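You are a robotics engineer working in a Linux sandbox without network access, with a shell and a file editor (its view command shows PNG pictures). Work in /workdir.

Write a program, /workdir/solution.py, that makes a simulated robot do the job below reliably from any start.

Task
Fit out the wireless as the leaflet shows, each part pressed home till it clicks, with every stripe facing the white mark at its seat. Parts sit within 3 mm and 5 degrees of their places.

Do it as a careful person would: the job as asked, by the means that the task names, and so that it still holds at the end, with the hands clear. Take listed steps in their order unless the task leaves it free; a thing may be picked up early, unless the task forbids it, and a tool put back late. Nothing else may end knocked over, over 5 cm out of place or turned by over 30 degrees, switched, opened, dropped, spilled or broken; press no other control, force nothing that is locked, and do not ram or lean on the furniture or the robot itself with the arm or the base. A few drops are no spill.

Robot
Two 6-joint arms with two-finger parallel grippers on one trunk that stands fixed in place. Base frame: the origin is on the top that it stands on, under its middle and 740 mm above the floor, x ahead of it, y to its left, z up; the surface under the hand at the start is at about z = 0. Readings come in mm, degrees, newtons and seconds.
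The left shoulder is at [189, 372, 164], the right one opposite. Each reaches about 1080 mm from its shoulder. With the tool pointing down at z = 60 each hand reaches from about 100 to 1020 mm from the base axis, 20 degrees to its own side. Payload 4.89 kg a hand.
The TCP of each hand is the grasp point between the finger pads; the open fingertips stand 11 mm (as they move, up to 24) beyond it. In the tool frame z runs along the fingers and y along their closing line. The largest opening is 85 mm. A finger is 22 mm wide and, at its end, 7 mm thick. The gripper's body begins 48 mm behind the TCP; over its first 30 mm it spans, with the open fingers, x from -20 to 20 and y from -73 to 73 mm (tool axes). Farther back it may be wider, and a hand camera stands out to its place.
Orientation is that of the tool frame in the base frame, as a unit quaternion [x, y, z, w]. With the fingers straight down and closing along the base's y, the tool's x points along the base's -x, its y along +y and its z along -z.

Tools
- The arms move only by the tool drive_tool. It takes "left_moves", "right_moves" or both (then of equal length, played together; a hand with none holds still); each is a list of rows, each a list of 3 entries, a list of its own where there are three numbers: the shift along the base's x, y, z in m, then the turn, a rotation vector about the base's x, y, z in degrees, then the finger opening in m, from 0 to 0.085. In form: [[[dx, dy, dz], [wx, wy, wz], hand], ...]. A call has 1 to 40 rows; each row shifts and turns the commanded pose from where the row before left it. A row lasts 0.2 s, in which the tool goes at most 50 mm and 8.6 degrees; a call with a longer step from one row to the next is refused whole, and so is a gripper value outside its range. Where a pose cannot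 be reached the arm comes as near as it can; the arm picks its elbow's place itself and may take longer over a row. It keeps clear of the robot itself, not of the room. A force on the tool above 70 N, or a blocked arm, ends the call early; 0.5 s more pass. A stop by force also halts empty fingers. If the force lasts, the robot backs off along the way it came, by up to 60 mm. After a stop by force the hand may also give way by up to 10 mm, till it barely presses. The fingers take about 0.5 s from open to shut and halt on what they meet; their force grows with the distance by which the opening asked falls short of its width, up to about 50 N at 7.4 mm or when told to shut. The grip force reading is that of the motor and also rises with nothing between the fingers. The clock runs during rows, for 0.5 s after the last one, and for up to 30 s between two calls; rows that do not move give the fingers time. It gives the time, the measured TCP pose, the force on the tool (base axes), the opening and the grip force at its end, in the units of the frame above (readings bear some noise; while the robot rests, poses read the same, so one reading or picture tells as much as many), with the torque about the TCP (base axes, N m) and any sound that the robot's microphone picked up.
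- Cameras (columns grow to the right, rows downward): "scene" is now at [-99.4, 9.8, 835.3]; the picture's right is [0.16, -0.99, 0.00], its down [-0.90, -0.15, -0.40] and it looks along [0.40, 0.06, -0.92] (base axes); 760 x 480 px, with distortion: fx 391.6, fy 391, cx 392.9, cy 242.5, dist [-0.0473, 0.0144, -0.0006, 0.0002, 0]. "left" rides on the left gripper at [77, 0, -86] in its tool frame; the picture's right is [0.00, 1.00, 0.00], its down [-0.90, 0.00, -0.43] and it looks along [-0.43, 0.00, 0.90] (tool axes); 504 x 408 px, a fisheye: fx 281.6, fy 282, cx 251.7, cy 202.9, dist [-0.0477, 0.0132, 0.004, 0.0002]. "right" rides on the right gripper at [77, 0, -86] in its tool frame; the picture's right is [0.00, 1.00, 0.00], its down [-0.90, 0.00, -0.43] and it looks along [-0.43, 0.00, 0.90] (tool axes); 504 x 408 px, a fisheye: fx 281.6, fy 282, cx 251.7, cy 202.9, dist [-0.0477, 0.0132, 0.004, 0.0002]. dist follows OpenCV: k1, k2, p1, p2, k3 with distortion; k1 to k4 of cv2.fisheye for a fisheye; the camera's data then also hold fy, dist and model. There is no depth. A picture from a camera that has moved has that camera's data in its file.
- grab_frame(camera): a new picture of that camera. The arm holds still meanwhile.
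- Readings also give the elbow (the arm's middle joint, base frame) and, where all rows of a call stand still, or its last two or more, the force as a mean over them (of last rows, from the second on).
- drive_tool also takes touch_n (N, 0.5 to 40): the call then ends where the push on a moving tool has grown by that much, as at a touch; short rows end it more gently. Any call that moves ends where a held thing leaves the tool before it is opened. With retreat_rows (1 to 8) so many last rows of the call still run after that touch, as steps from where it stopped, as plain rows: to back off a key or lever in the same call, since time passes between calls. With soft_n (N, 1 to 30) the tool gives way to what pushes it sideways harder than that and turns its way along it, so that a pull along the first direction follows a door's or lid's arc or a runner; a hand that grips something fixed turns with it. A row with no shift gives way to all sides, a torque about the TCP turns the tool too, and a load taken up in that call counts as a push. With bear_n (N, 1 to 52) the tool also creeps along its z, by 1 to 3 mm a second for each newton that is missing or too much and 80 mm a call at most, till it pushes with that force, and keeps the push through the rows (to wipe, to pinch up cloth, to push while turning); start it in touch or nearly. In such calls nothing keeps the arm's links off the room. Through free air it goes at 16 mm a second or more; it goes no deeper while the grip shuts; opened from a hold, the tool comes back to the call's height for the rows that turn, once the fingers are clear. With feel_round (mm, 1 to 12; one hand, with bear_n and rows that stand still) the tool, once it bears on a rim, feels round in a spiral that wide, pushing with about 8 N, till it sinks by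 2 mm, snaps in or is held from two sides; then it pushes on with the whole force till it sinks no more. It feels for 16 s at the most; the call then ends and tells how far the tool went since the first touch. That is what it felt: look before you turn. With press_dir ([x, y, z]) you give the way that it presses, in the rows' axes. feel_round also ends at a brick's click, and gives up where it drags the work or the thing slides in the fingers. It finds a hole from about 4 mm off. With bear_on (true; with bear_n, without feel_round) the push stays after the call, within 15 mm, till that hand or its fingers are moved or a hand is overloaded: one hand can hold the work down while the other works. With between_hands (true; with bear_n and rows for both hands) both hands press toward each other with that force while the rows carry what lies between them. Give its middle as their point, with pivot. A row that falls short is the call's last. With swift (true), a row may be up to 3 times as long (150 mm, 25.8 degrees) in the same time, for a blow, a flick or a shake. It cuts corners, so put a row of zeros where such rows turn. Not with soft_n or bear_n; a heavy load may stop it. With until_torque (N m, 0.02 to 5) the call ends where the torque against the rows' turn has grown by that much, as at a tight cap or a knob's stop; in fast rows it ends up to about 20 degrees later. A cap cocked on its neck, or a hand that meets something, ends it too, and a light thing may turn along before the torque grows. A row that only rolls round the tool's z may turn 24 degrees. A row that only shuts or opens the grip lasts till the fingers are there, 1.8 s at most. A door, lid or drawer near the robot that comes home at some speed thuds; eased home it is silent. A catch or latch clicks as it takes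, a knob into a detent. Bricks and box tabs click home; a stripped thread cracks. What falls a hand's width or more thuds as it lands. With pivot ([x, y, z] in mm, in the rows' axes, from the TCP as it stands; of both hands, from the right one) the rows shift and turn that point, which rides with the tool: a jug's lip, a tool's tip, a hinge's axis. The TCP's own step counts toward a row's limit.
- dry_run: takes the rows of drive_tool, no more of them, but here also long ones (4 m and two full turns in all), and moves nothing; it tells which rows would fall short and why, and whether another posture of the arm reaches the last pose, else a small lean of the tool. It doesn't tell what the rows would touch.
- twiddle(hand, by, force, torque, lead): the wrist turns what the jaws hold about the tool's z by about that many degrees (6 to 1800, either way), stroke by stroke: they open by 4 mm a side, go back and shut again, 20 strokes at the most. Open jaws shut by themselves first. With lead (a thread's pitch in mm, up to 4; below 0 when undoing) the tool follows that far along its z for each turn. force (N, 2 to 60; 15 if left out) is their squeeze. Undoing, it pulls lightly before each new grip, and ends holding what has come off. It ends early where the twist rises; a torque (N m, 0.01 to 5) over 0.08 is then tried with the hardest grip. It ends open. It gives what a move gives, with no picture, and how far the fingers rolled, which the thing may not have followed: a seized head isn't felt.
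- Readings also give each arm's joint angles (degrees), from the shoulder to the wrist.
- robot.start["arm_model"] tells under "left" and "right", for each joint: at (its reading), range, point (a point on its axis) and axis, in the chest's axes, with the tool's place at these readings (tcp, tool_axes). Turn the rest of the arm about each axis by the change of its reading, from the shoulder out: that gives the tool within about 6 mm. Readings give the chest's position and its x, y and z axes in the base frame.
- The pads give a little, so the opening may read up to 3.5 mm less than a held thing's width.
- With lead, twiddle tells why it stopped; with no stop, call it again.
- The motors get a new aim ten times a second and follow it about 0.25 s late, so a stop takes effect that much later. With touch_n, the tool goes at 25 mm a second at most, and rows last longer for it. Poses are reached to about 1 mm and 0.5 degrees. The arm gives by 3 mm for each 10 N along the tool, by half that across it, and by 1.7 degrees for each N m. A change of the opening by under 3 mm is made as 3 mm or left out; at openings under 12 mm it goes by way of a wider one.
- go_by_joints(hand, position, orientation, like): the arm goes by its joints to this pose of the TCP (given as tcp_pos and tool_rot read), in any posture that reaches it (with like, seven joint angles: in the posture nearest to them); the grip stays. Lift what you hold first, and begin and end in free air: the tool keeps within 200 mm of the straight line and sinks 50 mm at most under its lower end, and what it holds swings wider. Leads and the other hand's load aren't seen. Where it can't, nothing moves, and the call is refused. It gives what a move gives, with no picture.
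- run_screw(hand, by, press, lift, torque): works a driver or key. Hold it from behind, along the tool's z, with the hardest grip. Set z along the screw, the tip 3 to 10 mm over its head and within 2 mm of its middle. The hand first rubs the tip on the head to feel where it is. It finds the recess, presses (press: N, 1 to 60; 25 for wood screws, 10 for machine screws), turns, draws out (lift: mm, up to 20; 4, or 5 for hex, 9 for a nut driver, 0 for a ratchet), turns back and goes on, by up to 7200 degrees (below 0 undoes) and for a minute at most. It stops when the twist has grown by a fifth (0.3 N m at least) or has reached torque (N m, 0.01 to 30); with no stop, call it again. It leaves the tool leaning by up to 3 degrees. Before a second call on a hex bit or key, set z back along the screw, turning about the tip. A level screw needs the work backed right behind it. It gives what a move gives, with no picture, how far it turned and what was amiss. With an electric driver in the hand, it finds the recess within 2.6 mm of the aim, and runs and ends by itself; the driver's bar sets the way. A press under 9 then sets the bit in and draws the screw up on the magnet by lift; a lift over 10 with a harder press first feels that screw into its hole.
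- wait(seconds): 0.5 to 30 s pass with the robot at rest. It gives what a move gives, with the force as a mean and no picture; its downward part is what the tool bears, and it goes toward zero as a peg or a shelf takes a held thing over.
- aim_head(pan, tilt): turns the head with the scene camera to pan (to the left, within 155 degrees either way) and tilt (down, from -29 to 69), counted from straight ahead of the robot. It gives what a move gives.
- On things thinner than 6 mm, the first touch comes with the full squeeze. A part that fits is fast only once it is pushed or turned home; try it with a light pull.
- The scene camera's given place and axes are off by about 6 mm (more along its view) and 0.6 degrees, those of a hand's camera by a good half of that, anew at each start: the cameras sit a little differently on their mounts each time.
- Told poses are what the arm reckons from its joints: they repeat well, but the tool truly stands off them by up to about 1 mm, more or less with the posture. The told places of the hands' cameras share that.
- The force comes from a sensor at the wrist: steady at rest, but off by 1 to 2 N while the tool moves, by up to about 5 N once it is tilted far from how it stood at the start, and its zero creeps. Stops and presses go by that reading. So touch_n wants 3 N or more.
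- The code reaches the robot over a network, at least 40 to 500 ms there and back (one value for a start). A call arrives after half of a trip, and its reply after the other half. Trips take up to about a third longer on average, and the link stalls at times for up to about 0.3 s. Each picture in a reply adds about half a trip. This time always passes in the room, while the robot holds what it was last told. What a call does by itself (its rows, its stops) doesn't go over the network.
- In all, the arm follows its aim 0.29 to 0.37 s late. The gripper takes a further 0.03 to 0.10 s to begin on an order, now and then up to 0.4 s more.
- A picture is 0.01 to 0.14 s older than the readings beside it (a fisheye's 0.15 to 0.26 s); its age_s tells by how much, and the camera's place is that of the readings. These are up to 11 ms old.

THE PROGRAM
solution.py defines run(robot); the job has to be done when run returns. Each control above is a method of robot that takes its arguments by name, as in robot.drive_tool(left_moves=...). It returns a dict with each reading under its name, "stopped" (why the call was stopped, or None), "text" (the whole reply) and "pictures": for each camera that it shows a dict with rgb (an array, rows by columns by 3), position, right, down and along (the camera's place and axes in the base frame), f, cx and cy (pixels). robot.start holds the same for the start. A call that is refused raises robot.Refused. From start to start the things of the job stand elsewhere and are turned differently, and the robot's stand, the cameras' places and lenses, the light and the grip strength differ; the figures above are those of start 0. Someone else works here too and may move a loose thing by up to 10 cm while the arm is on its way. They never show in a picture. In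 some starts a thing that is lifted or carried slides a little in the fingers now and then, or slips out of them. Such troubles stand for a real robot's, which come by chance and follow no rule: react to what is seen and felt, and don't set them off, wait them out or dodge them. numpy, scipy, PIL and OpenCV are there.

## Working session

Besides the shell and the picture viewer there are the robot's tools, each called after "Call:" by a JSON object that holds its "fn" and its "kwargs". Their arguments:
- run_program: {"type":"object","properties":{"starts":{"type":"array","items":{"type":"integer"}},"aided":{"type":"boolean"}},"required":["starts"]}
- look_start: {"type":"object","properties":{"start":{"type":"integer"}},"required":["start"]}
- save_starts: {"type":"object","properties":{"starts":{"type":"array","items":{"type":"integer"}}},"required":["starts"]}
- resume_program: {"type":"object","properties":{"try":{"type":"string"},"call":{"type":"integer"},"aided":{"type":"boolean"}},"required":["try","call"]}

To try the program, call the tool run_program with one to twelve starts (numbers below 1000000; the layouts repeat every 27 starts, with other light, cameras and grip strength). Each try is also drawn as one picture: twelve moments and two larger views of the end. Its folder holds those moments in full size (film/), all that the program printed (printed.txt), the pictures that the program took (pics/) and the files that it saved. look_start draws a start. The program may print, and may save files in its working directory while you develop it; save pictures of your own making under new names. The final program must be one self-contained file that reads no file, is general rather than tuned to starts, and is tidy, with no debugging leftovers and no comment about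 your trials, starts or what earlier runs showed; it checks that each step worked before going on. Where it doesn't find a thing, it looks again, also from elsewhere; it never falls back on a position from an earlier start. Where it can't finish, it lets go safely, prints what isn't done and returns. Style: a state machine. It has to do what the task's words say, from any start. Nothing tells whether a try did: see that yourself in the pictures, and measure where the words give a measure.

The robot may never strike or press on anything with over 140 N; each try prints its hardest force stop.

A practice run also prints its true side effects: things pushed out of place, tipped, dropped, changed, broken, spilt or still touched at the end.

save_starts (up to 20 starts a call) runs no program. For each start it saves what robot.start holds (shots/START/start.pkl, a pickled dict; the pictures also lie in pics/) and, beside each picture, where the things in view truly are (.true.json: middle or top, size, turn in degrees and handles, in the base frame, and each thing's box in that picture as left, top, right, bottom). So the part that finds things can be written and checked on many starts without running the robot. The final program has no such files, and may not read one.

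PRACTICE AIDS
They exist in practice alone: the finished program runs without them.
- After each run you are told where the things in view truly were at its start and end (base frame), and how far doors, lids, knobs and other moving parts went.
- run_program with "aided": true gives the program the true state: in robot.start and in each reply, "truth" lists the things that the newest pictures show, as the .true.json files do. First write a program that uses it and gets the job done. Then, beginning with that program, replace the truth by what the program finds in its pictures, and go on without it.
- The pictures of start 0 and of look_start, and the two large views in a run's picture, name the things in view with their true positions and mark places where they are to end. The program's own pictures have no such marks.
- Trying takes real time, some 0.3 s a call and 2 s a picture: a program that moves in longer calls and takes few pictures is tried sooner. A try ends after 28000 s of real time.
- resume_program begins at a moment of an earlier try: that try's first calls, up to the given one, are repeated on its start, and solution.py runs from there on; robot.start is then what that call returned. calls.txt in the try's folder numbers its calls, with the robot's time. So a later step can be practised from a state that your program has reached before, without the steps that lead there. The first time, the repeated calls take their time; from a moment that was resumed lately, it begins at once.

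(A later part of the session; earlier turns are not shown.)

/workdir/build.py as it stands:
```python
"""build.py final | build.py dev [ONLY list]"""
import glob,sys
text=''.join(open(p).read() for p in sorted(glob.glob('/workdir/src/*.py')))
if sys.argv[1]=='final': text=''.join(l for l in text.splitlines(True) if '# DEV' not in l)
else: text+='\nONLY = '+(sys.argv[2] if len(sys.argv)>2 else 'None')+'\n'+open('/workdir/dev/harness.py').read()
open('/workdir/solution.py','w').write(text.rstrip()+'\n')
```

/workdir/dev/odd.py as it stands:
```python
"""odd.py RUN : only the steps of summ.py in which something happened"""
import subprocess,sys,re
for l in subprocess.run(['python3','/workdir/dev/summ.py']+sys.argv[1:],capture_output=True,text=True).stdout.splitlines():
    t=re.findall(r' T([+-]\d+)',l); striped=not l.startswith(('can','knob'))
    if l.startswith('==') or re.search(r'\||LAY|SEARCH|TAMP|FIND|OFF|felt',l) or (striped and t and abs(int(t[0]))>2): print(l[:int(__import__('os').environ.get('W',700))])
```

Call:
{"fn": "run_program", "kwargs": {"starts": [247,194,196,238,216,218,205,213], "aided": true}}

```text
start 247: the program ran to its end; ended at 1450 s after 631 calls; force stops 0; side effects: none; picture: runs/050_start247/film.png
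truly, at the start (base frame, mm): wireless case middle [308.0, 97.0, 33.0], turned 9.0 degrees; red valve middle [271.0, 273.0, 15.0], turned 46.0 degrees; gold valve middle [491.0, 320.0, 15.0], turned 134.0 degrees; grey valve middle [193.0, 604.0, 18.0], turned 141.0 degrees; clear valve middle [335.0, -294.0, 19.0], turned -97.0 degrees; blue valve middle [96.0, -171.0, 17.0], turned -158.0 degrees; green coil middle [334.0, 447.0, 15.0], turned -29.0 degrees; screening can middle [413.0, 334.0, 22.0], turned 143.0 degrees; orange coil middle [428.0, -350.0, 15.0], turned -14.0 degrees; screening can middle [407.0, -73.0, 22.0], turned 4.0 degrees; fluted knob middle [462.0, 420.0, 9.0], turned 31.0 degrees; fluted knob middle [417.0, -132.0, 9.0], turned -143.0 degrees; tuning dial middle [429.0, -214.0, 11.0], turned 68.0 degrees; wireless leaflet middle [626.0, 116.0, 133.0], turned -91.0 degrees; long valve rack middle [232.0, 472.0, 11.0], turned -98.0 degrees; coffer lid middle [645.0, -325.0, 59.0], turned to -0.0 degrees (shut 0.0, open 100.0)
truly, at the end (base frame, mm): wireless case middle [308.0, 97.0, 33.0], turned 9.0 degrees; red valve middle [182.0, 130.0, 97.0], turned 10.0 degrees; gold valve middle [241.0, 139.0, 101.0], turned 10.0 degrees; grey valve middle [300.0, 149.0, 104.0], turned 9.0 degrees; clear valve middle [359.0, 158.0, 107.0], turned 9.0 degrees; blue valve middle [419.0, 167.0, 102.0], turned 9.0 degrees; screening can middle [433.0, 77.0, 88.0], turned -1.0 degrees; screening can middle [196.0, 39.0, 88.0], turned 100.0 degrees; fluted knob middle [374.0, 62.0, 63.0], turned 5.0 degrees; fluted knob middle [256.0, 44.0, 63.0], turned -152.0 degrees; tuning dial middle [314.0, 58.0, 65.0], turned 8.0 degrees; wireless leaflet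 middle [626.0, 116.0, 133.0], turned -91.0 degrees
truly, parts that move: coffer lid turns from 0 (shut) to 100 (open) degrees: -0 at the start, -0 to -0 on the way, -0 at the end
end 1449.8 cpu 73 MB 255

start 194: the program ran to its end; ended at 1395 s after 591 calls; force stops 0; side effects: none; picture: runs/050_start194/film.png
truly, at the start (base frame, mm): wireless case middle [253.0, 50.0, 33.0], turned 15.0 degrees; red valve middle [335.0, 261.0, 15.0], turned 72.0 degrees; gold valve middle [281.0, 183.0, 15.0], turned -77.0 degrees; grey valve middle [329.0, 468.0, 18.0], turned -47.0 degrees; clear valve middle [441.0, -178.0, 19.0], turned 9.0 degrees; blue valve middle [367.0, -142.0, 17.0], turned -4.0 degrees; green coil middle [431.0, 354.0, 16.0], turned 21.0 degrees; screening can middle [142.0, 531.0, 22.0], turned 52.0 degrees; orange coil middle [198.0, -411.0, 15.0], turned 96.0 degrees; screening can middle [301.0, -194.0, 22.0], turned 89.0 degrees; fluted knob middle [456.0, -381.0, 9.0], turned -22.0 degrees; tuning dial middle [363.0, -307.0, 11.0], turned -105.0 degrees; coffer lid middle [595.0, -425.0, 59.0], turned to -0.0 degrees (shut 0.0, open 100.0); spares coffer middle [596.0, -425.0, 28.0], turned -84.0 degrees; wireless leaflet middle [582.0, 9.0, 133.0], turned -90.0 degrees; short valve rack middle [216.0, -265.0, 11.0], turned -90.0 degrees
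truly, at the end (base frame, mm): wireless case middle [252.0, 51.0, 33.0], turned 15.0 degrees; red valve middle [123.0, 69.0, 97.0], turned 15.0 degrees; gold valve middle [181.0, 85.0, 101.0], turned 16.0 degrees; grey valve middle [239.0, 101.0, 104.0], turned 16.0 degrees; clear valve middle [297.0, 117.0, 107.0], turned 15.0 degrees; blue valve middle [354.0, 133.0, 102.0], turned 15.0 degrees; screening can middle [379.0, 44.0, 88.0], turned -154.0 degrees; screening can middle [147.0, -20.0, 88.0], turned -15.0 degrees; fluted knob middle [206.0, -9.0, 63.0], turned -149.0 degrees; fluted knob middle [322.0, 23.0, 63.0], turned 135.0 degrees; tuning dial middle [263.0, 12.0, 65.0], turned 16.0 degrees; wireless leaflet middle [582.0, 9.0, 133.0], turned -90.0 degrees
truly, parts that move: coffer lid turns from 0 (shut) to 100 (open) degrees: -0 at the start, -0 to -0 on the way, -0 at the end
end 1394.6 cpu 81 MB 236

start 196: the program ran to its end; ended at 1567 s after 743 calls; force stops 0; side effects: none; picture: runs/050_start196/film.png
truly, at the start (base frame, mm): wireless case middle [273.0, -178.0, 33.0], turned 91.0 degrees; red valve middle [385.0, 130.0, 15.0], turned -50.0 degrees; gold valve middle [208.0, 119.0, 15.0], turned 163.0 degrees; grey valve middle [173.0, 261.0, 18.0], turned -146.0 degrees; clear valve middle [536.0, -577.0, 19.0], turned -161.0 degrees; blue valve middle [482.0, -149.0, 17.0], turned 79.0 degrees; green coil middle [273.0, 311.0, 15.0], turned 49.0 degrees; screening can middle [403.0, 38.0, 22.0], turned 18.0 degrees; orange coil middle [482.0, -304.0, 15.0], turned 115.0 degrees; screening can middle [387.0, -466.0, 22.0], turned -68.0 degrees; fluted knob middle [431.0, 179.0, 9.0], turned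 17.0 degrees; fluted knob middle [186.0, -572.0, 9.0], turned 123.0 degrees; tuning dial middle [295.0, -614.0, 11.0], turned 87.0 degrees; wireless leaflet middle [625.0, -165.0, 133.0], turned -90.0 degrees; coffer lid middle [646.0, -625.0, 59.0], turned to -0.0 degrees (shut 0.0, open 100.0); spares coffer middle [646.0, -625.0, 28.0], turned -84.0 degrees
truly, at the end (base frame, mm): wireless case middle [271.0, -177.0, 33.0], turned 91.0 degrees; red valve middle [221.0, -297.0, 97.0], turned 90.0 degrees; gold valve middle [220.0, -237.0, 101.0], turned 91.0 degrees; grey valve middle [219.0, -177.0, 104.0], turned 90.0 degrees; clear valve middle [218.0, -117.0, 107.0], turned 91.0 degrees; blue valve middle [218.0, -57.0, 102.0], turned 91.0 degrees; screening can middle [310.0, -56.0, 88.0], turned 166.0 degrees; screening can middle [313.0, -296.0, 88.0], turned 81.0 degrees; fluted knob middle [317.0, -236.0, 63.0], turned -18.0 degrees; fluted knob middle [315.0, -116.0, 63.0], turned -21.0 degrees; tuning dial middle [311.0, -176.0, 65.0], turned 91.0 degrees; long valve rack middle [266.0, 150.0, 11.0], turned -90.0 degrees
truly, parts that move: coffer lid turns from 0 (shut) to 100 (open) degrees: -0 at the start, -0 to -0 on the way, -0 at the end
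end 1566.8 cpu 88 MB 241

start 238: the program ran to its end; ended at 1322 s after 603 calls; force stops 0; side effects: none; picture: runs/050_start238/film.png
truly, at the start (base frame, mm): wireless case middle [316.0, 80.0, 33.0], turned -175.0 degrees; red valve middle [486.0, 280.0, 15.0], turned 43.0 degrees; gold valve middle [247.0, 526.0, 15.0], turned -160.0 degrees; grey valve middle [344.0, 273.0, 18.0], turned -6.0 degrees; clear valve middle [451.0, -179.0, 19.0], turned 147.0 degrees; blue valve middle [259.0, -397.0, 17.0], turned -57.0 degrees; green coil middle [428.0, 310.0, 15.0], turned 179.0 degrees; orange coil middle [374.0, -225.0, 15.0], turned 49.0 degrees; screening can middle [308.0, -87.0, 22.0], turned -146.0 degrees; fluted knob middle [355.0, 357.0, 9.0], turned 96.0 degrees; fluted knob middle [369.0, -306.0, 9.0], turned 7.0 degrees; tuning dial middle [493.0, -293.0, 11.0], turned 0.0 degrees; wireless leaflet middle [625.0, 35.0, 133.0], turned -90.0 degrees; coffer lid middle [645.0, -425.0, 59.0], turned to -0.0 degrees (shut 0.0, open 100.0); long valve rack middle [266.0, 350.0, 11.0], turned -90.0 degrees
truly, at the end (base frame, mm): wireless case middle [316.0, 80.0, 33.0], turned -175.0 degrees; red valve middle [440.0, 39.0, 97.0], turned -175.0 degrees; gold valve middle [381.0, 34.0, 101.0], turned -175.0 degrees; grey valve middle [321.0, 28.0, 104.0], turned -175.0 degrees; clear valve middle [261.0, 23.0, 107.0], turned -174.0 degrees; blue valve middle [201.0, 18.0, 102.0], turned -175.0 degrees; screening can middle [193.0, 110.0, 88.0], turned -16.0 degrees; screening can middle [432.0, 130.0, 88.0], turned 115.0 degrees; fluted knob middle [372.0, 130.0, 63.0], turned 145.0 degrees; fluted knob middle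 [253.0, 120.0, 63.0], turned 84.0 degrees; tuning dial middle [313.0, 120.0, 65.0], turned -176.0 degrees; wireless leaflet middle [625.0, 35.0, 133.0], turned -90.0 degrees; long valve rack middle [266.0, 350.0, 11.0], turned -90.0 degrees
truly, parts that move: coffer lid turns from 0 (shut) to 100 (open) degrees: -0 at the start, -0 to -0 on the way, -0 at the end
end 1321.9 cpu 71 MB 248

start 216: the program ran to its end; ended at 1418 s after 626 calls; force stops 0; side effects: none; picture: runs/050_start216/film.png
truly, at the start (base frame, mm): wireless case middle [336.0, 135.0, 33.0], turned -90.0 degrees; red valve middle [195.0, 508.0, 15.0], turned 22.0 degrees; gold valve middle [320.0, 346.0, 15.0], turned 13.0 degrees; grey valve middle [267.0, 610.0, 21.0], turned 56.0 degrees; clear valve middle [426.0, -360.0, 19.0], turned 66.0 degrees; blue valve middle [149.0, 164.0, 17.0], turned -154.0 degrees; green coil middle [401.0, 453.0, 15.0], turned 109.0 degrees; screening can middle [171.0, 269.0, 22.0], turned 114.0 degrees; orange coil middle [391.0, -251.0, 15.0], turned -88.0 degrees; screening can middle [417.0, -163.0, 22.0], turned 108.0 degrees; fluted knob middle [157.0, 353.0, 9.0], turned -176.0 degrees; fluted knob middle [139.0, -44.0, 9.0], turned 81.0 degrees; tuning dial middle [118.0, -276.0, 11.0], turned 154.0 degrees; wireless leaflet middle [606.0, 204.0, 133.0], turned -97.0 degrees; coffer lid middle [645.0, -325.0, 59.0], turned to -0.0 degrees (shut 0.0, open 100.0); stall preserve middle [491.0, 1026.0, 53.0], turned -91.0 degrees
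truly, at the end (base frame, mm): wireless case middle [336.0, 135.0, 33.0], turned -90.0 degrees; red valve middle [388.0, 255.0, 97.0], turned -89.0 degrees; gold valve middle [388.0, 195.0, 101.0], turned -90.0 degrees; grey valve middle [388.0, 135.0, 104.0], turned -89.0 degrees; clear valve middle [388.0, 75.0, 107.0], turned -90.0 degrees; blue valve middle [388.0, 15.0, 102.0], turned -90.0 degrees; screening can middle [296.0, 255.0, 88.0], turned -140.0 degrees; screening can middle [296.0, 15.0, 88.0], turned -172.0 degrees; fluted knob middle [291.0, 195.0, 63.0], turned 156.0 degrees; fluted knob middle [291.0, 75.0, 63.0], turned 28.0 degrees; tuning dial middle [296.0, 135.0, 65.0], turned -91.0 degrees; wireless leaflet middle [606.0, 204.0, 133.0], turned -97.0 degrees
truly, parts that move: coffer lid turns from 0 (shut) to 100 (open) degrees: -0 at the start, -0 to -0 on the way, -0 at the end
end 1418.3 cpu 75 MB 249

start 218: the program ran to its end; ended at 1299 s after 586 calls; force stops 0; side effects: none; picture: runs/050_start218/film.png
truly, at the start (base frame, mm): wireless case middle [361.0, 107.0, 33.0], turned -93.0 degrees; red valve middle [204.0, 486.0, 15.0], turned -123.0 degrees; gold valve middle [182.0, 300.0, 15.0], turned -38.0 degrees; grey valve middle [246.0, 637.0, 18.0], turned 129.0 degrees; clear valve middle [192.0, -124.0, 19.0], turned -13.0 degrees; blue valve middle [179.0, -34.0, 17.0], turned -98.0 degrees; green coil middle [408.0, 362.0, 15.0], turned -44.0 degrees; screening can middle [468.0, 540.0, 22.0], turned 44.0 degrees; orange coil middle [391.0, -149.0, 15.0], turned 2.0 degrees; screening can middle [268.0, -343.0, 22.0], turned 158.0 degrees; fluted knob middle [372.0, 451.0,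 9.0], turned -107.0 degrees; fluted knob middle [479.0, -185.0, 9.0], turned 137.0 degrees; tuning dial middle [158.0, -256.0, 11.0], turned 16.0 degrees; wireless leaflet middle [590.0, 98.0, 133.0], turned -92.0 degrees; coffer lid middle [645.0, -325.0, 59.0], turned to -0.0 degrees (shut 0.0, open 100.0); long valve rack middle [275.0, 501.0, 11.0], turned -90.0 degrees
truly, at the end (base frame, mm): wireless case middle [361.0, 107.0, 33.0], turned -93.0 degrees; red valve middle [419.0, 224.0, 97.0], turned -93.0 degrees; gold valve middle [416.0, 164.0, 101.0], turned -95.0 degrees; grey valve middle [413.0, 105.0, 104.0], turned -93.0 degrees; clear valve middle [409.0, 45.0, 107.0], turned -94.0 degrees; blue valve middle [406.0, -15.0, 102.0], turned -93.0 degrees; screening can middle [327.0, 229.0, 88.0], turned -153.0 degrees; screening can middle [314.0, -10.0, 88.0], turned -4.0 degrees; fluted knob middle [319.0, 170.0, 63.0], turned -149.0 degrees; fluted knob middle [312.0, 50.0, 63.0], turned 141.0 degrees; tuning dial middle [321.0, 110.0, 65.0], turned -93.0 degrees; wireless leaflet middle [590.0, 98.0, 133.0], turned -92.0 degrees; short valve rack middle [266.0, -165.0, 11.0], turned -90.0 degrees
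truly, parts that move: coffer lid turns from 0 (shut) to 100 (open) degrees: -0 at the start, -0 to -0 on the way, -0 at the end
end 1298.7 cpu 67 MB 249

start 205: the program ran to its end; ended at 1294 s after 611 calls; force stops 0; side effects: none; picture: runs/050_start205/film.png
truly, at the start (base frame, mm): wireless case middle [286.0, -115.0, 33.0], turned -90.0 degrees; red valve middle [277.0, 369.0, 15.0], turned 100.0 degrees; gold valve middle [149.0, 60.0, 15.0], turned -75.0 degrees; grey valve middle [11.0, 194.0, 18.0], turned 156.0 degrees; clear valve middle [452.0, -514.0, 19.0], turned 113.0 degrees; blue valve middle [256.0, -585.0, 17.0], turned -104.0 degrees; green coil middle [437.0, -36.0, 15.0], turned 60.0 degrees; screening can middle [50.0, 266.0, 22.0], turned -13.0 degrees; orange coil middle [331.0, -445.0, 15.0], turned 113.0 degrees; screening can middle [405.0, -339.0, 22.0], turned 52.0 degrees; fluted knob middle [393.0, 223.0, 9.0], turned -15.0 degrees; fluted knob middle [348.0, -630.0, 9.0], turned 148.0 degrees; tuning dial middle [58.0, -177.0, 11.0], turned -126.0 degrees; coffer lid middle [595.0, -575.0, 59.0], turned to -0.0 degrees (shut 0.0, open 100.0); wireless leaflet middle [575.0, -115.0, 133.0], turned -90.0 degrees; spares coffer middle [596.0, -575.0, 28.0], turned -84.0 degrees
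truly, at the end (base frame, mm): wireless case middle [286.0, -115.0, 33.0], turned -90.0 degrees; red valve middle [338.0, 5.0, 97.0], turned -90.0 degrees; gold valve middle [338.0, -55.0, 101.0], turned -90.0 degrees; grey valve middle [338.0, -115.0, 104.0], turned -90.0 degrees; clear valve middle [338.0, -175.0, 107.0], turned -90.0 degrees; blue valve middle [338.0, -235.0, 102.0], turned -90.0 degrees; screening can middle [246.0, 5.0, 88.0], turned 0.0 degrees; screening can middle [246.0, -235.0, 88.0], turned 38.0 degrees; fluted knob middle [241.0, -55.0, 63.0], turned -115.0 degrees; fluted knob middle [241.0, -175.0, 63.0], turned -117.0 degrees; tuning dial middle [246.0, -115.0, 65.0], turned -90.0 degrees; wireless leaflet middle [575.0, -115.0, 133.0], turned -90.0 degrees; long valve rack middle [216.0, 200.0, 11.0], turned -90.0 degrees
truly, parts that move: coffer lid turns from 0 (shut) to 100 (open) degrees: -0 at the start, -0 to -0 on the way, -0 at the end
end 1294.2 cpu 71 MB 240

start 213: the program ran to its end; ended at 1341 s after 636 calls; force stops 0; side effects: none; picture: runs/050_start213/film.png
truly, at the start (base frame, mm): wireless case middle [212.0, -59.0, 33.0], turned -89.0 degrees; red valve middle [262.0, 345.0, 15.0], turned 149.0 degrees; gold valve middle [204.0, 201.0, 19.0], turned 160.0 degrees; grey valve middle [235.0, 275.0, 18.0], turned 107.0 degrees; clear valve middle [280.0, -513.0, 19.0], turned -46.0 degrees; blue valve middle [376.0, -535.0, 17.0], turned 11.0 degrees; green coil middle [463.0, -19.0, 15.0], turned -63.0 degrees; screening can middle [482.0, 331.0, 22.0], turned -68.0 degrees; orange coil middle [442.0, -205.0, 15.0], turned -87.0 degrees; screening can middle [399.0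, -302.0, 22.0], turned -13.0 degrees; fluted knob middle [487.0, 184.0, 9.0], turned -91.0 degrees; fluted knob middle [359.0, -172.0, 9.0], turned 72.0 degrees; tuning dial middle [433.0, -126.0, 11.0], turned -95.0 degrees; coffer lid middle [645.0, -525.0, 59.0], turned to -0.0 degrees (shut 0.0, open 100.0); spares coffer middle [646.0, -525.0, 28.0], turned -84.0 degrees; wireless leaflet middle [625.0, -65.0, 133.0], turned -90.0 degrees
truly, at the end (base frame, mm): wireless case middle [211.0, -59.0, 33.0], turned -88.0 degrees; red valve middle [260.0, 63.0, 97.0], turned -89.0 degrees; gold valve middle [261.0, 3.0, 101.0], turned -88.0 degrees; grey valve middle [263.0, -57.0, 104.0], turned -89.0 degrees; clear valve middle [265.0, -117.0, 107.0], turned -88.0 degrees; blue valve middle [266.0, -177.0, 102.0], turned -89.0 degrees; screening can middle [168.0, 60.0, 88.0], turned -129.0 degrees; screening can middle [175.0, -180.0, 88.0], turned 152.0 degrees; fluted knob middle [168.0, -120.0, 63.0], turned -31.0 degrees; fluted knob middle [164.0, 0.0, 63.0], turned 96.0 degrees; tuning dial middle [171.0, -60.0, 65.0], turned -89.0 degrees; short valve rack middle [266.0, -365.0, 11.0], turned -90.0 degrees
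truly, parts that move: coffer lid turns from 0 (shut) to 100 (open) degrees: -0 at the start, -0 to -0 on the way, -0 at the end
end 1341.3 cpu 88 MB 256
```

```bash
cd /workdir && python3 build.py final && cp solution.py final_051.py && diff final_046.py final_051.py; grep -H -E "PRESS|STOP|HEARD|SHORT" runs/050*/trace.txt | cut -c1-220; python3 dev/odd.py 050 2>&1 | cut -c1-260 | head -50
```

```text
471,472c471,472
< PARKED = np.array([[j1, j2, j3, j2 + j3, 90.0, 0.0] for j1 in range(-80, 101, 20)
<                    for j2 in (-25, -10, 5, 20) for j3 in (30, 50, 70, 90, 105) if 10 < j2 + j3 < 95])
---
> PARKED = np.array([[j1, j2, j3, j2 + j3, 90.0, 0.0] for j1 in range(-80, 81, 10)
>                    for j2 in (-25, -10, 0, 8, 20) for j3 in (30, 50, 70, 90, 105) if 10 < j2 + j3 < 95])
== 050_start194
gold v #27 LAY_DOWN s h1.6 K-0.2 F38. i0.5 T+1
== 050_start196
knob   #17 LAY_DOWN
dial   #19 LAY_DOWN
can    #21 LAY_DOWN
clear  #23 LAY_DOWN
gold v #45 s |#54 lower: the case is not where it was| s s h13.7 h13.7 felt -0.2 [ 0.2 -1.2] snap i-0.2 T+0
grey v #68 s h13.2 h13.2 felt 0.9 [ 3.3 -1.2] K0.3 F31.7 i-0.3 T-1
clear  #90 r0.43 FIND_IN_HAND |#92 found 0.64 60| |#95 pass_to_top: the hands can't meet| LAY_DOWN s h10.8 h2.1 K-1.0 F22.8 i0.5 T+0
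can    #139 |#141 grasp: the fingers missed the can| h0.2 F18.1 i0.0 T+75
== 050_start205
can    #105 |#107 grasp: the fingers missed the can| h1.3 TAMP F28.3 i0.0 T+128
== 050_start213
red va #18 |#20 pass_to_top: the hands can't meet| LAY_DOWN s h1.5 K0.6 F27. i-0.4 T-1
can    #98 r0.45 FIND_IN_HAND |#102 found 0.7 1| LAY_DOWN h1.3 i0.0 T-41
can    #116 r0.51 |#119 pass_to_top: the can is not plainly seen in the hand| FIND_IN_HAND |#121 found 0.72 0| r0.54 h2.3 F16.5 i0.0 T-120
== 050_start216
red va #18 s h15.4 h15.4 felt 3.0 [-2.6 -0.3] K-2.9 F28. i1.0 T+1
orange #85 s h20.8 h20.7 felt 8.4 [-4.3 -1.2] K-0.3 F34.5 i1.3 T+0
can    #107 |#109 grasp: the fingers missed the can| LAY_DOWN h14.4 h1.7 F27.5 i0.0 T-82
dial   #123 h9.4 h9.0 felt 0.6 [ 1. -1.3] sk 2.3 [-0.5 1. 5.5] a4.6 a-0.1 F31.4 i-1.0 T-1
== 050_start218
== 050_start238
can    #106 h15.1 h15.1 felt -1.3 [-0.7 -1.7] snap i0.0 T+159
knob   #123 |#124 grasp: the fingers missed the knob| h-4.0 F38.4 i0.0 T-40
== 050_start247
red va #18 |#19 grasp: the fingers missed the red valve| s h11.8 h2.9 K-0.8 F24.5 i0.4 T+1
```

Call:
{"fn": "run_program", "kwargs": {"starts": [250,251,252,253,254,255,256,257]}}

```text
start 250: the program ran to its end; ended at 1469 s after 702 calls; force stops 0; side effects: none; picture: runs/051_start250/film.png
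truly, at the start (base frame, mm): wireless case middle [273.0, -178.0, 33.0], turned 91.0 degrees; red valve middle [385.0, 130.0, 15.0], turned -50.0 degrees; gold valve middle [208.0, 119.0, 15.0], turned 163.0 degrees; grey valve middle [173.0, 261.0, 18.0], turned -146.0 degrees; clear valve middle [536.0, -577.0, 19.0], turned -161.0 degrees; blue valve middle [482.0, -149.0, 17.0], turned 79.0 degrees; green coil middle [273.0, 311.0, 15.0], turned 49.0 degrees; screening can middle [403.0, 38.0, 22.0], turned 18.0 degrees; orange coil middle [482.0, -304.0, 15.0], turned 115.0 degrees; screening can middle [387.0, -466.0, 22.0], turned -68.0 degrees; fluted knob middle [431.0, 179.0, 9.0], turned 17.0 degrees; fluted knob middle [186.0, -572.0, 9.0], turned 123.0 degrees; tuning dial middle [295.0, -614.0, 11.0], turned 87.0 degrees; wireless leaflet middle [625.0, -165.0, 133.0], turned -90.0 degrees; short valve rack middle [266.0, -465.0, 11.0], turned -90.0 degrees; coffer lid middle [646.0, -625.0, 59.0], turned to -0.0 degrees (shut 0.0, open 100.0)
truly, at the end (base frame, mm): wireless case middle [272.0, -178.0, 33.0], turned 91.0 degrees; red valve middle [222.0, -298.0, 97.0], turned 90.0 degrees; gold valve middle [221.0, -238.0, 101.0], turned 91.0 degrees; grey valve middle [220.0, -178.0, 104.0], turned 91.0 degrees; clear valve middle [219.0, -118.0, 107.0], turned 91.0 degrees; blue valve middle [218.0, -58.0, 102.0], turned 91.0 degrees; screening can middle [310.0, -57.0, 88.0], turned -129.0 degrees; screening can middle [314.0, -297.0, 88.0], turned 102.0 degrees; fluted knob middle [318.0, -237.0, 63.0], turned 6.0 degrees; fluted knob middle [316.0, -117.0, 63.0], turned -13.0 degrees; tuning dial middle [312.0, -177.0, 65.0], turned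 92.0 degrees; wireless leaflet middle [625.0, -165.0, 133.0], turned -90.0 degrees
truly, parts that move: coffer lid turns from 0 (shut) to 100 (open) degrees: -0 at the start, -0 to -0 on the way, -0 at the end
grasp: a part slipped out of the right hand

start 251: the program ran to its end; ended at 1159 s after 583 calls; force stops 0; side effects: none; picture: runs/051_start251/film.png
truly, at the start (base frame, mm): wireless case middle [336.0, 35.0, 33.0], turned -90.0 degrees; red valve middle [352.0, 317.0, 15.0], turned 122.0 degrees; gold valve middle [350.0, 453.0, 15.0], turned 161.0 degrees; grey valve middle [174.0, 135.0, 18.0], turned -131.0 degrees; clear valve middle [424.0, -392.0, 19.0], turned -169.0 degrees; blue valve middle [159.0, -84.0, 17.0], turned 142.0 degrees; green coil middle [484.0, 233.0, 15.0], turned 169.0 degrees; screening can middle [60.0, 253.0, 22.0], turned 147.0 degrees; orange coil middle [448.0, -187.0, 15.0], turned -24.0 degrees; screening can middle [488.0, -91.0, 22.0], turned 4.0 degrees; fluted knob middle [340.0, 254.0, 9.0], turned 117.0 degrees; fluted knob middle [456.0, -276.0, 9.0], turned 72.0 degrees; tuning dial middle [110.0, -243.0, 11.0], turned 129.0 degrees; coffer lid middle [645.0, -425.0, 59.0], turned to -0.0 degrees (shut 0.0, open 100.0); spares coffer middle [646.0, -425.0, 28.0], turned -84.0 degrees; wireless leaflet middle [625.0, 35.0, 133.0], turned -90.0 degrees
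truly, at the end (base frame, mm): wireless case middle [336.0, 35.0, 33.0], turned -90.0 degrees; red valve middle [388.0, 155.0, 97.0], turned -90.0 degrees; gold valve middle [388.0, 95.0, 101.0], turned -90.0 degrees; grey valve middle [388.0, 35.0, 104.0], turned -91.0 degrees; clear valve middle [388.0, -25.0, 107.0], turned -89.0 degrees; blue valve middle [388.0, -85.0, 102.0], turned -90.0 degrees; screening can middle [296.0, 155.0, 88.0], turned 100.0 degrees; screening can middle [296.0, -85.0, 88.0], turned 160.0 degrees; fluted knob middle [291.0, 95.0, 63.0], turned 88.0 degrees; fluted knob middle [291.0, -25.0, 63.0], turned 67.0 degrees; tuning dial middle [296.0, 35.0, 65.0], turned -90.0 degrees; long valve rack middle [266.0, 350.0, 11.0], turned -90.0 degrees; wireless leaflet middle [625.0, 35.0, 133.0], turned -90.0 degrees
truly, parts that move: coffer lid turns from 0 (shut) to 100 (open) degrees: -0 at the start, -0 to -0 on the way, -0 at the end

start 252: the program ran to its end; ended at 1644 s after 694 calls; force stops 0; side effects: none; picture: runs/051_start252/film.png
truly, at the start (base frame, mm): wireless case middle [391.0, -46.0, 33.0], turned -86.0 degrees; red valve middle [181.0, 228.0, 15.0], turned 94.0 degrees; gold valve middle [427.0, 390.0, 15.0], turned -33.0 degrees; grey valve middle [222.0, 398.0, 18.0], turned 156.0 degrees; clear valve middle [136.0, -102.0, 19.0], turned -105.0 degrees; blue valve middle [438.0, -515.0, 17.0], turned -87.0 degrees; green coil middle [424.0, 280.0, 15.0], turned 116.0 degrees; screening can middle [421.0, 186.0, 22.0], turned -73.0 degrees; orange coil middle [542.0, -306.0, 15.0], turned -55.0 degrees; screening can middle [402.0, -295.0, 22.0], turned 146.0 degrees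; fluted knob middle [353.0, 284.0, 9.0], turned -64.0 degrees; fluted knob middle [196.0, -249.0, 9.0], turned 155.0 degrees; tuning dial middle [320.0, -466.0, 11.0], turned -110.0 degrees; wireless leaflet middle [626.0, -21.0, 133.0], turned -91.0 degrees; coffer lid middle [645.0, -475.0, 59.0], turned to -0.0 degrees (shut 0.0, open 100.0); short valve rack middle [266.0, -315.0, 11.0], turned -90.0 degrees
truly, at the end (base frame, mm): wireless case middle [391.0, -46.0, 33.0], turned -86.0 degrees; red valve middle [433.0, 78.0, 97.0], turned -86.0 degrees; gold valve middle [438.0, 18.0, 101.0], turned -86.0 degrees; grey valve middle [442.0, -42.0, 104.0], turned -87.0 degrees; clear valve middle [447.0, -101.0, 107.0], turned -85.0 degrees; blue valve middle [451.0, -161.0, 102.0], turned -85.0 degrees; screening can middle [342.0, 71.0, 88.0], turned -106.0 degrees; screening can middle [360.0, -168.0, 88.0], turned -16.0 degrees; fluted knob middle [341.0, 11.0, 63.0], turned -55.0 degrees; fluted knob middle [350.0, -109.0, 63.0], turned -162.0 degrees; tuning dial middle [351.0, -49.0, 65.0], turned -87.0 degrees; wireless leaflet middle [626.0, -21.0, 133.0], turned -91.0 degrees; short valve rack middle [266.0, -315.0, 11.0], turned -90.0 degrees
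truly, parts that move: coffer lid turns from 0 (shut) to 100 (open) degrees: -0 at the start, -0 to -0 on the way, -0 at the end
pass_to_top: a part slipped out of the left hand
grasp: a part slipped out of the right hand
grasp: the fingers missed the grey valve
recover: the right arm fell short
feel_round: the can does not go in

start 253: the program ran to its end; ended at 1235 s after 576 calls; force stops 0; side effects: none; picture: runs/051_start253/film.png
truly, at the start (base frame, mm): wireless case middle [336.0, 35.0, 33.0], turned -90.0 degrees; red valve middle [378.0, 346.0, 15.0], turned 103.0 degrees; gold valve middle [188.0, 300.0, 15.0], turned 46.0 degrees; grey valve middle [168.0, 244.0, 18.0], turned 107.0 degrees; clear valve middle [450.0, -178.0, 19.0], turned -83.0 degrees; blue valve middle [198.0, -132.0, 17.0], turned -179.0 degrees; green coil middle [488.0, 298.0, 15.0], turned 99.0 degrees; screening can middle [377.0, 262.0, 22.0], turned 29.0 degrees; orange coil middle [506.0, -298.0, 15.0], turned -151.0 degrees; screening can middle [343.0, -186.0, 22.0], turned -178.0 degrees; fluted knob middle [499.0, 355.0, 9.0], turned 107.0 degrees; fluted knob middle [376.0, -285.0, 9.0], turned 77.0 degrees; tuning dial middle [153.0, -272.0, 11.0], turned -7.0 degrees; wireless leaflet middle [630.0, 30.0, 133.0], turned -90.0 degrees; coffer lid middle [645.0, -425.0, 59.0], turned to -0.0 degrees (shut 0.0, open 100.0); long valve rack middle [277.0, 371.0, 11.0], turned -86.0 degrees
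truly, at the end (base frame, mm): wireless case middle [336.0, 35.0, 33.0], turned -90.0 degrees; red valve middle [387.0, 155.0, 97.0], turned -90.0 degrees; gold valve middle [388.0, 95.0, 101.0], turned -90.0 degrees; grey valve middle [388.0, 35.0, 104.0], turned -90.0 degrees; clear valve middle [388.0, -25.0, 107.0], turned -90.0 degrees; blue valve middle [388.0, -85.0, 102.0], turned -89.0 degrees; screening can middle [295.0, 155.0, 88.0], turned 49.0 degrees; screening can middle [296.0, -85.0, 88.0], turned -20.0 degrees; fluted knob middle [291.0, 95.0, 63.0], turned 6.0 degrees; fluted knob middle [291.0, -25.0, 63.0], turned 140.0 degrees; tuning dial middle [296.0, 35.0, 65.0], turned -89.0 degrees; wireless leaflet middle [630.0, 30.0, 133.0], turned -90.0 degrees
truly, parts that move: coffer lid turns from 0 (shut) to 100 (open) degrees: -0 at the start, -0 to -0 on the way, -0 at the end

start 254: the program ran to its end; ended at 1224 s after 617 calls; force stops 0; side effects: none; picture: runs/051_start254/film.png
truly, at the start (base frame, mm): wireless case middle [342.0, -164.0, 33.0], turned -86.0 degrees; red valve middle [183.0, -130.0, 15.0], turned -16.0 degrees; gold valve middle [239.0, 325.0, 15.0], turned 110.0 degrees; grey valve middle [179.0, 149.0, 18.0], turned -166.0 degrees; clear valve middle [59.0, -208.0, 19.0], turned 175.0 degrees; blue valve middle [434.0, -577.0, 17.0], turned -108.0 degrees; green coil middle [82.0, 249.0, 15.0], turned 96.0 degrees; screening can middle [468.0, 235.0, 22.0], turned 22.0 degrees; orange coil middle [410.0, -431.0, 15.0], turned -139.0 degrees; screening can middle [257.0, -616.0, 22.0], turned 144.0 degrees; fluted knob middle [368.0, 103.0, 9.0], turned 11.0 degrees;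 fluted knob middle [104.0, -304.0, 9.0], turned 101.0 degrees; tuning dial middle [345.0, -658.0, 11.0], turned -17.0 degrees; wireless leaflet middle [633.0, -179.0, 133.0], turned -90.0 degrees; long valve rack middle [266.0, 150.0, 11.0], turned -90.0 degrees; short valve rack middle [266.0, -465.0, 11.0], turned -90.0 degrees
truly, at the end (base frame, mm): wireless case middle [340.0, -165.0, 33.0], turned -85.0 degrees; red valve middle [382.0, -41.0, 97.0], turned -85.0 degrees; gold valve middle [387.0, -101.0, 101.0], turned -85.0 degrees; grey valve middle [392.0, -160.0, 104.0], turned -85.0 degrees; clear valve middle [397.0, -220.0, 107.0], turned -85.0 degrees; blue valve middle [402.0, -280.0, 102.0], turned -85.0 degrees; screening can middle [291.0, -48.0, 88.0], turned -105.0 degrees; screening can middle [310.0, -287.0, 88.0], turned -25.0 degrees; fluted knob middle [291.0, -108.0, 63.0], turned 29.0 degrees; fluted knob middle [300.0, -228.0, 63.0], turned 155.0 degrees; tuning dial middle [300.0, -168.0, 65.0], turned -86.0 degrees; wireless leaflet middle [633.0, -179.0, 133.0], turned -90.0 degrees; short valve rack middle [266.0, -465.0, 11.0], turned -90.0 degrees
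truly, parts that move: coffer lid turns from 0 (shut) to 100 (open) degrees: -0 at the start, -0 to -0 on the way, -0 at the end

start 255: the program ran to its end; ended at 1232 s after 610 calls; force stops 0; side effects: none; picture: runs/051_start255/film.png
truly, at the start (base frame, mm): wireless case middle [320.0, 20.0, 33.0], turned -88.0 degrees; red valve middle [176.0, 42.0, 15.0], turned 103.0 degrees; gold valve middle [185.0, 331.0, 15.0], turned -33.0 degrees; grey valve middle [170.0, 107.0, 18.0], turned -43.0 degrees; clear valve middle [453.0, -254.0, 19.0], turned -140.0 degrees; blue valve middle [356.0, -400.0, 17.0], turned 27.0 degrees; green coil middle [318.0, 536.0, 15.0], turned -131.0 degrees; screening can middle [360.0, 259.0, 22.0], turned -53.0 degrees; orange coil middle [478.0, 13.0, 15.0], turned 120.0 degrees; screening can middle [362.0, -315.0, 22.0], turned -59.0 degrees; fluted knob middle [452.0, 396.0, 9.0], turned 129.0 degrees; fluted knob middle [127.0, -171.0, 9.0], turned -99.0 degrees; tuning dial middle [534.0, -430.0, 11.0], turned 6.0 degrees; wireless leaflet middle [625.0, 35.0, 133.0], turned -90.0 degrees; coffer lid middle [645.0, -425.0, 59.0], turned to -0.0 degrees (shut 0.0, open 100.0); spares coffer middle [646.0, -425.0, 28.0], turned -84.0 degrees
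truly, at the end (base frame, mm): wireless case middle [320.0, 20.0, 33.0], turned -88.0 degrees; red valve middle [367.0, 142.0, 97.0], turned -88.0 degrees; gold valve middle [369.0, 82.0, 101.0], turned -87.0 degrees; grey valve middle [372.0, 22.0, 104.0], turned -88.0 degrees; clear valve middle [374.0, -38.0, 107.0], turned -86.0 degrees; blue valve middle [376.0, -98.0, 102.0], turned -88.0 degrees; screening can middle [275.0, 138.0, 88.0], turned 63.0 degrees; screening can middle [284.0, -101.0, 88.0], turned -38.0 degrees; fluted knob middle [277.0, -42.0, 63.0], turned 60.0 degrees; fluted knob middle [272.0, 78.0, 63.0], turned -61.0 degrees; tuning dial middle [280.0, 18.0, 65.0], turned -88.0 degrees; short valve rack middle [266.0, -265.0, 11.0], turned -90.0 degrees; wireless leaflet middle [625.0, 35.0, 133.0], turned -90.0 degrees
truly, parts that move: coffer lid turns from 0 (shut) to 100 (open) degrees: -0 at the start, -0 to -0 on the way, -0 at the end
feel_round: the can does not go in

start 256: the program ran to its end; ended at 1786 s after 771 calls; force stops 0; side effects: none; picture: runs/051_start256/film.png
truly, at the start (base frame, mm): wireless case middle [336.0, -65.0, 33.0], turned -90.0 degrees; red valve middle [392.0, 320.0, 15.0], turned -157.0 degrees; gold valve middle [165.0, 34.0, 15.0], turned -117.0 degrees; grey valve middle [454.0, 266.0, 18.0], turned 58.0 degrees; clear valve middle [494.0, -495.0, 19.0], turned 154.0 degrees; blue valve middle [248.0, -519.0, 17.0], turned 91.0 degrees; green coil middle [342.0, 199.0, 15.0], turned -76.0 degrees; screening can middle [407.0, 148.0, 22.0], turned 96.0 degrees; orange coil middle [347.0, -546.0, 15.0], turned 163.0 degrees; screening can middle [149.0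, -122.0, 22.0], turned 86.0 degrees; fluted knob middle [474.0, 57.0, 9.0], turned 155.0 degrees; fluted knob middle [445.0, -300.0, 9.0], turned 103.0 degrees; tuning dial middle [379.0, -308.0, 11.0], turned -157.0 degrees; wireless leaflet middle [630.0, -48.0, 133.0], turned -91.0 degrees; short valve rack middle [266.0, -365.0, 11.0], turned -90.0 degrees; coffer lid middle [645.0, -525.0, 59.0], turned to -0.0 degrees (shut 0.0, open 100.0)
truly, at the end (base frame, mm): wireless case middle [336.0, -65.0, 33.0], turned -90.0 degrees; red valve middle [388.0, 55.0, 97.0], turned -91.0 degrees; gold valve middle [388.0, -5.0, 101.0], turned -90.0 degrees; grey valve middle [388.0, -65.0, 104.0], turned -90.0 degrees; clear valve middle [388.0, -125.0, 107.0], turned -91.0 degrees; blue valve middle [387.0, -185.0, 102.0], turned -92.0 degrees; screening can middle [296.0, 55.0, 88.0], turned -60.0 degrees; screening can middle [295.0, -185.0, 88.0], turned 140.0 degrees; fluted knob middle [291.0, -5.0, 63.0], turned -35.0 degrees; fluted knob middle [291.0, -125.0, 63.0], turned -167.0 degrees; tuning dial middle [296.0, -65.0, 65.0], turned -91.0 degrees; short valve rack middle [266.0, -365.0, 11.0], turned -90.0 degrees
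truly, parts that move: coffer lid turns from 0 (shut) to 100 (open) degrees: -0 at the start, -0 to -0 on the way, -0 at the end
pass_to_top: the clear valve is not plainly seen in the hand
come_over_seat: a part slipped out of the left hand
grasp: a part slipped out of the left hand

start 257: the program ran to its end; ended at 1399 s after 595 calls; force stops 0; side effects: none; picture: runs/051_start257/film.png
truly, at the start (base frame, mm): wireless case middle [336.0, 135.0, 33.0], turned -90.0 degrees; red valve middle [186.0, 504.0, 15.0], turned -43.0 degrees; gold valve middle [184.0, 346.0, 15.0], turned -69.0 degrees; grey valve middle [183.0, 282.0, 18.0], turned 169.0 degrees; clear valve middle [315.0, -350.0, 19.0], turned 43.0 degrees; blue valve middle [467.0, -9.0, 17.0], turned 158.0 degrees; green coil middle [272.0, 602.0, 15.0], turned -142.0 degrees; screening can middle [356.0, 496.0, 22.0], turned 168.0 degrees; orange coil middle [359.0, -232.0, 15.0], turned -164.0 degrees; screening can middle [396.0, -132.0, 22.0], turned 128.0 degrees; fluted knob middle [419.0, 583.0, 9.0], turned -63.0 degrees; fluted knob middle [496.0, -213.0, 9.0], turned -6.0 degrees; tuning dial middle [150.0, -273.0, 11.0], turned -7.0 degrees; wireless leaflet middle [625.0, 135.0, 133.0], turned -90.0 degrees; stall preserve middle [491.0, 1026.0, 53.0], turned -91.0 degrees; short valve rack middle [266.0, -165.0, 11.0], turned -90.0 degrees
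truly, at the end (base frame, mm): wireless case middle [336.0, 135.0, 33.0], turned -90.0 degrees; red valve middle [387.0, 255.0, 97.0], turned -89.0 degrees; gold valve middle [387.0, 195.0, 101.0], turned -91.0 degrees; grey valve middle [388.0, 135.0, 104.0], turned -90.0 degrees; clear valve middle [388.0, 75.0, 107.0], turned -90.0 degrees; blue valve middle [388.0, 15.0, 102.0], turned -90.0 degrees; screening can middle [295.0, 255.0, 88.0], turned 120.0 degrees; screening can middle [296.0, 15.0, 88.0], turned -11.0 degrees; fluted knob middle [290.0, 195.0, 63.0], turned 168.0 degrees; fluted knob middle [291.0, 75.0, 63.0], turned 3.0 degrees; tuning dial middle [296.0, 135.0, 65.0], turned -88.0 degrees; wireless leaflet middle [625.0, 135.0, 133.0], turned -90.0 degrees
truly, parts that move: coffer lid turns from 0 (shut) to 100 (open) degrees: -0 at the start, -0 to -0 on the way, -0 at the end
```

```bash
cd /workdir && cmp solution.py final_051.py && ls dev/force.py 2>&1; python3 dev/coils.py 051 "{250:(272,-178,91),251:(336,35,-90),252:(391,-46,-86),253:(336,35,-90),254:(340,-165,-85),255:(320,20,-88),256:(336,-65,-90),257:(336,135,-90)}"
```

```text
ls: cannot access 'dev/force.py': No such file or directory
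250 green coil /532_left.json off [-1.6 -1.3 -1.2] stripe -1.4
250 orange coil /584_left.json off [3.2 0.9 0.5] stripe -0.8
251 green coil 397_right.json off [-2.2  0.5  4.4] stripe -1.1
251 orange coil /451_left.json off [ 2.9 -0.7 -2.5] stripe 0.2
252 green coil 494_right.json off [1.2 1.9 0.6] stripe 0.7
252 orange coil /551_left.json off [ 2.9 -0.3 -1.4] stripe 0.8
253 green coil 394_right.json off [ 1.   1.6 -0.8] stripe 0.2
253 orange coil /449_left.json off [-2.8 -0.1 -0.7] stripe -0.6
254 green coil /404_left.json off [-6.4  3.3  5.8] stripe -0.5
254 orange coil /460_left.json off [-7.3  1.7  3.2] stripe -0.5
255 green coil 405_right.json off [1.8 1.7 2.3] stripe -1.3
255 orange coil /461_left.json off [ 0.3 -1.5  1.8] stripe -0.5
256 green coil 421_right.json off [ 3.7 -0.9  2.4] stripe 0.4
256 orange coil /473_left.json off [ 1.1  5.4 -0.8] stripe -0.8
257 green coil 404_right.json off [ 1.6 -2.2 -0.1] stripe 0.3
257 orange coil /460_left.json off [-0.3  0.1  2.8] stripe -0.2
```

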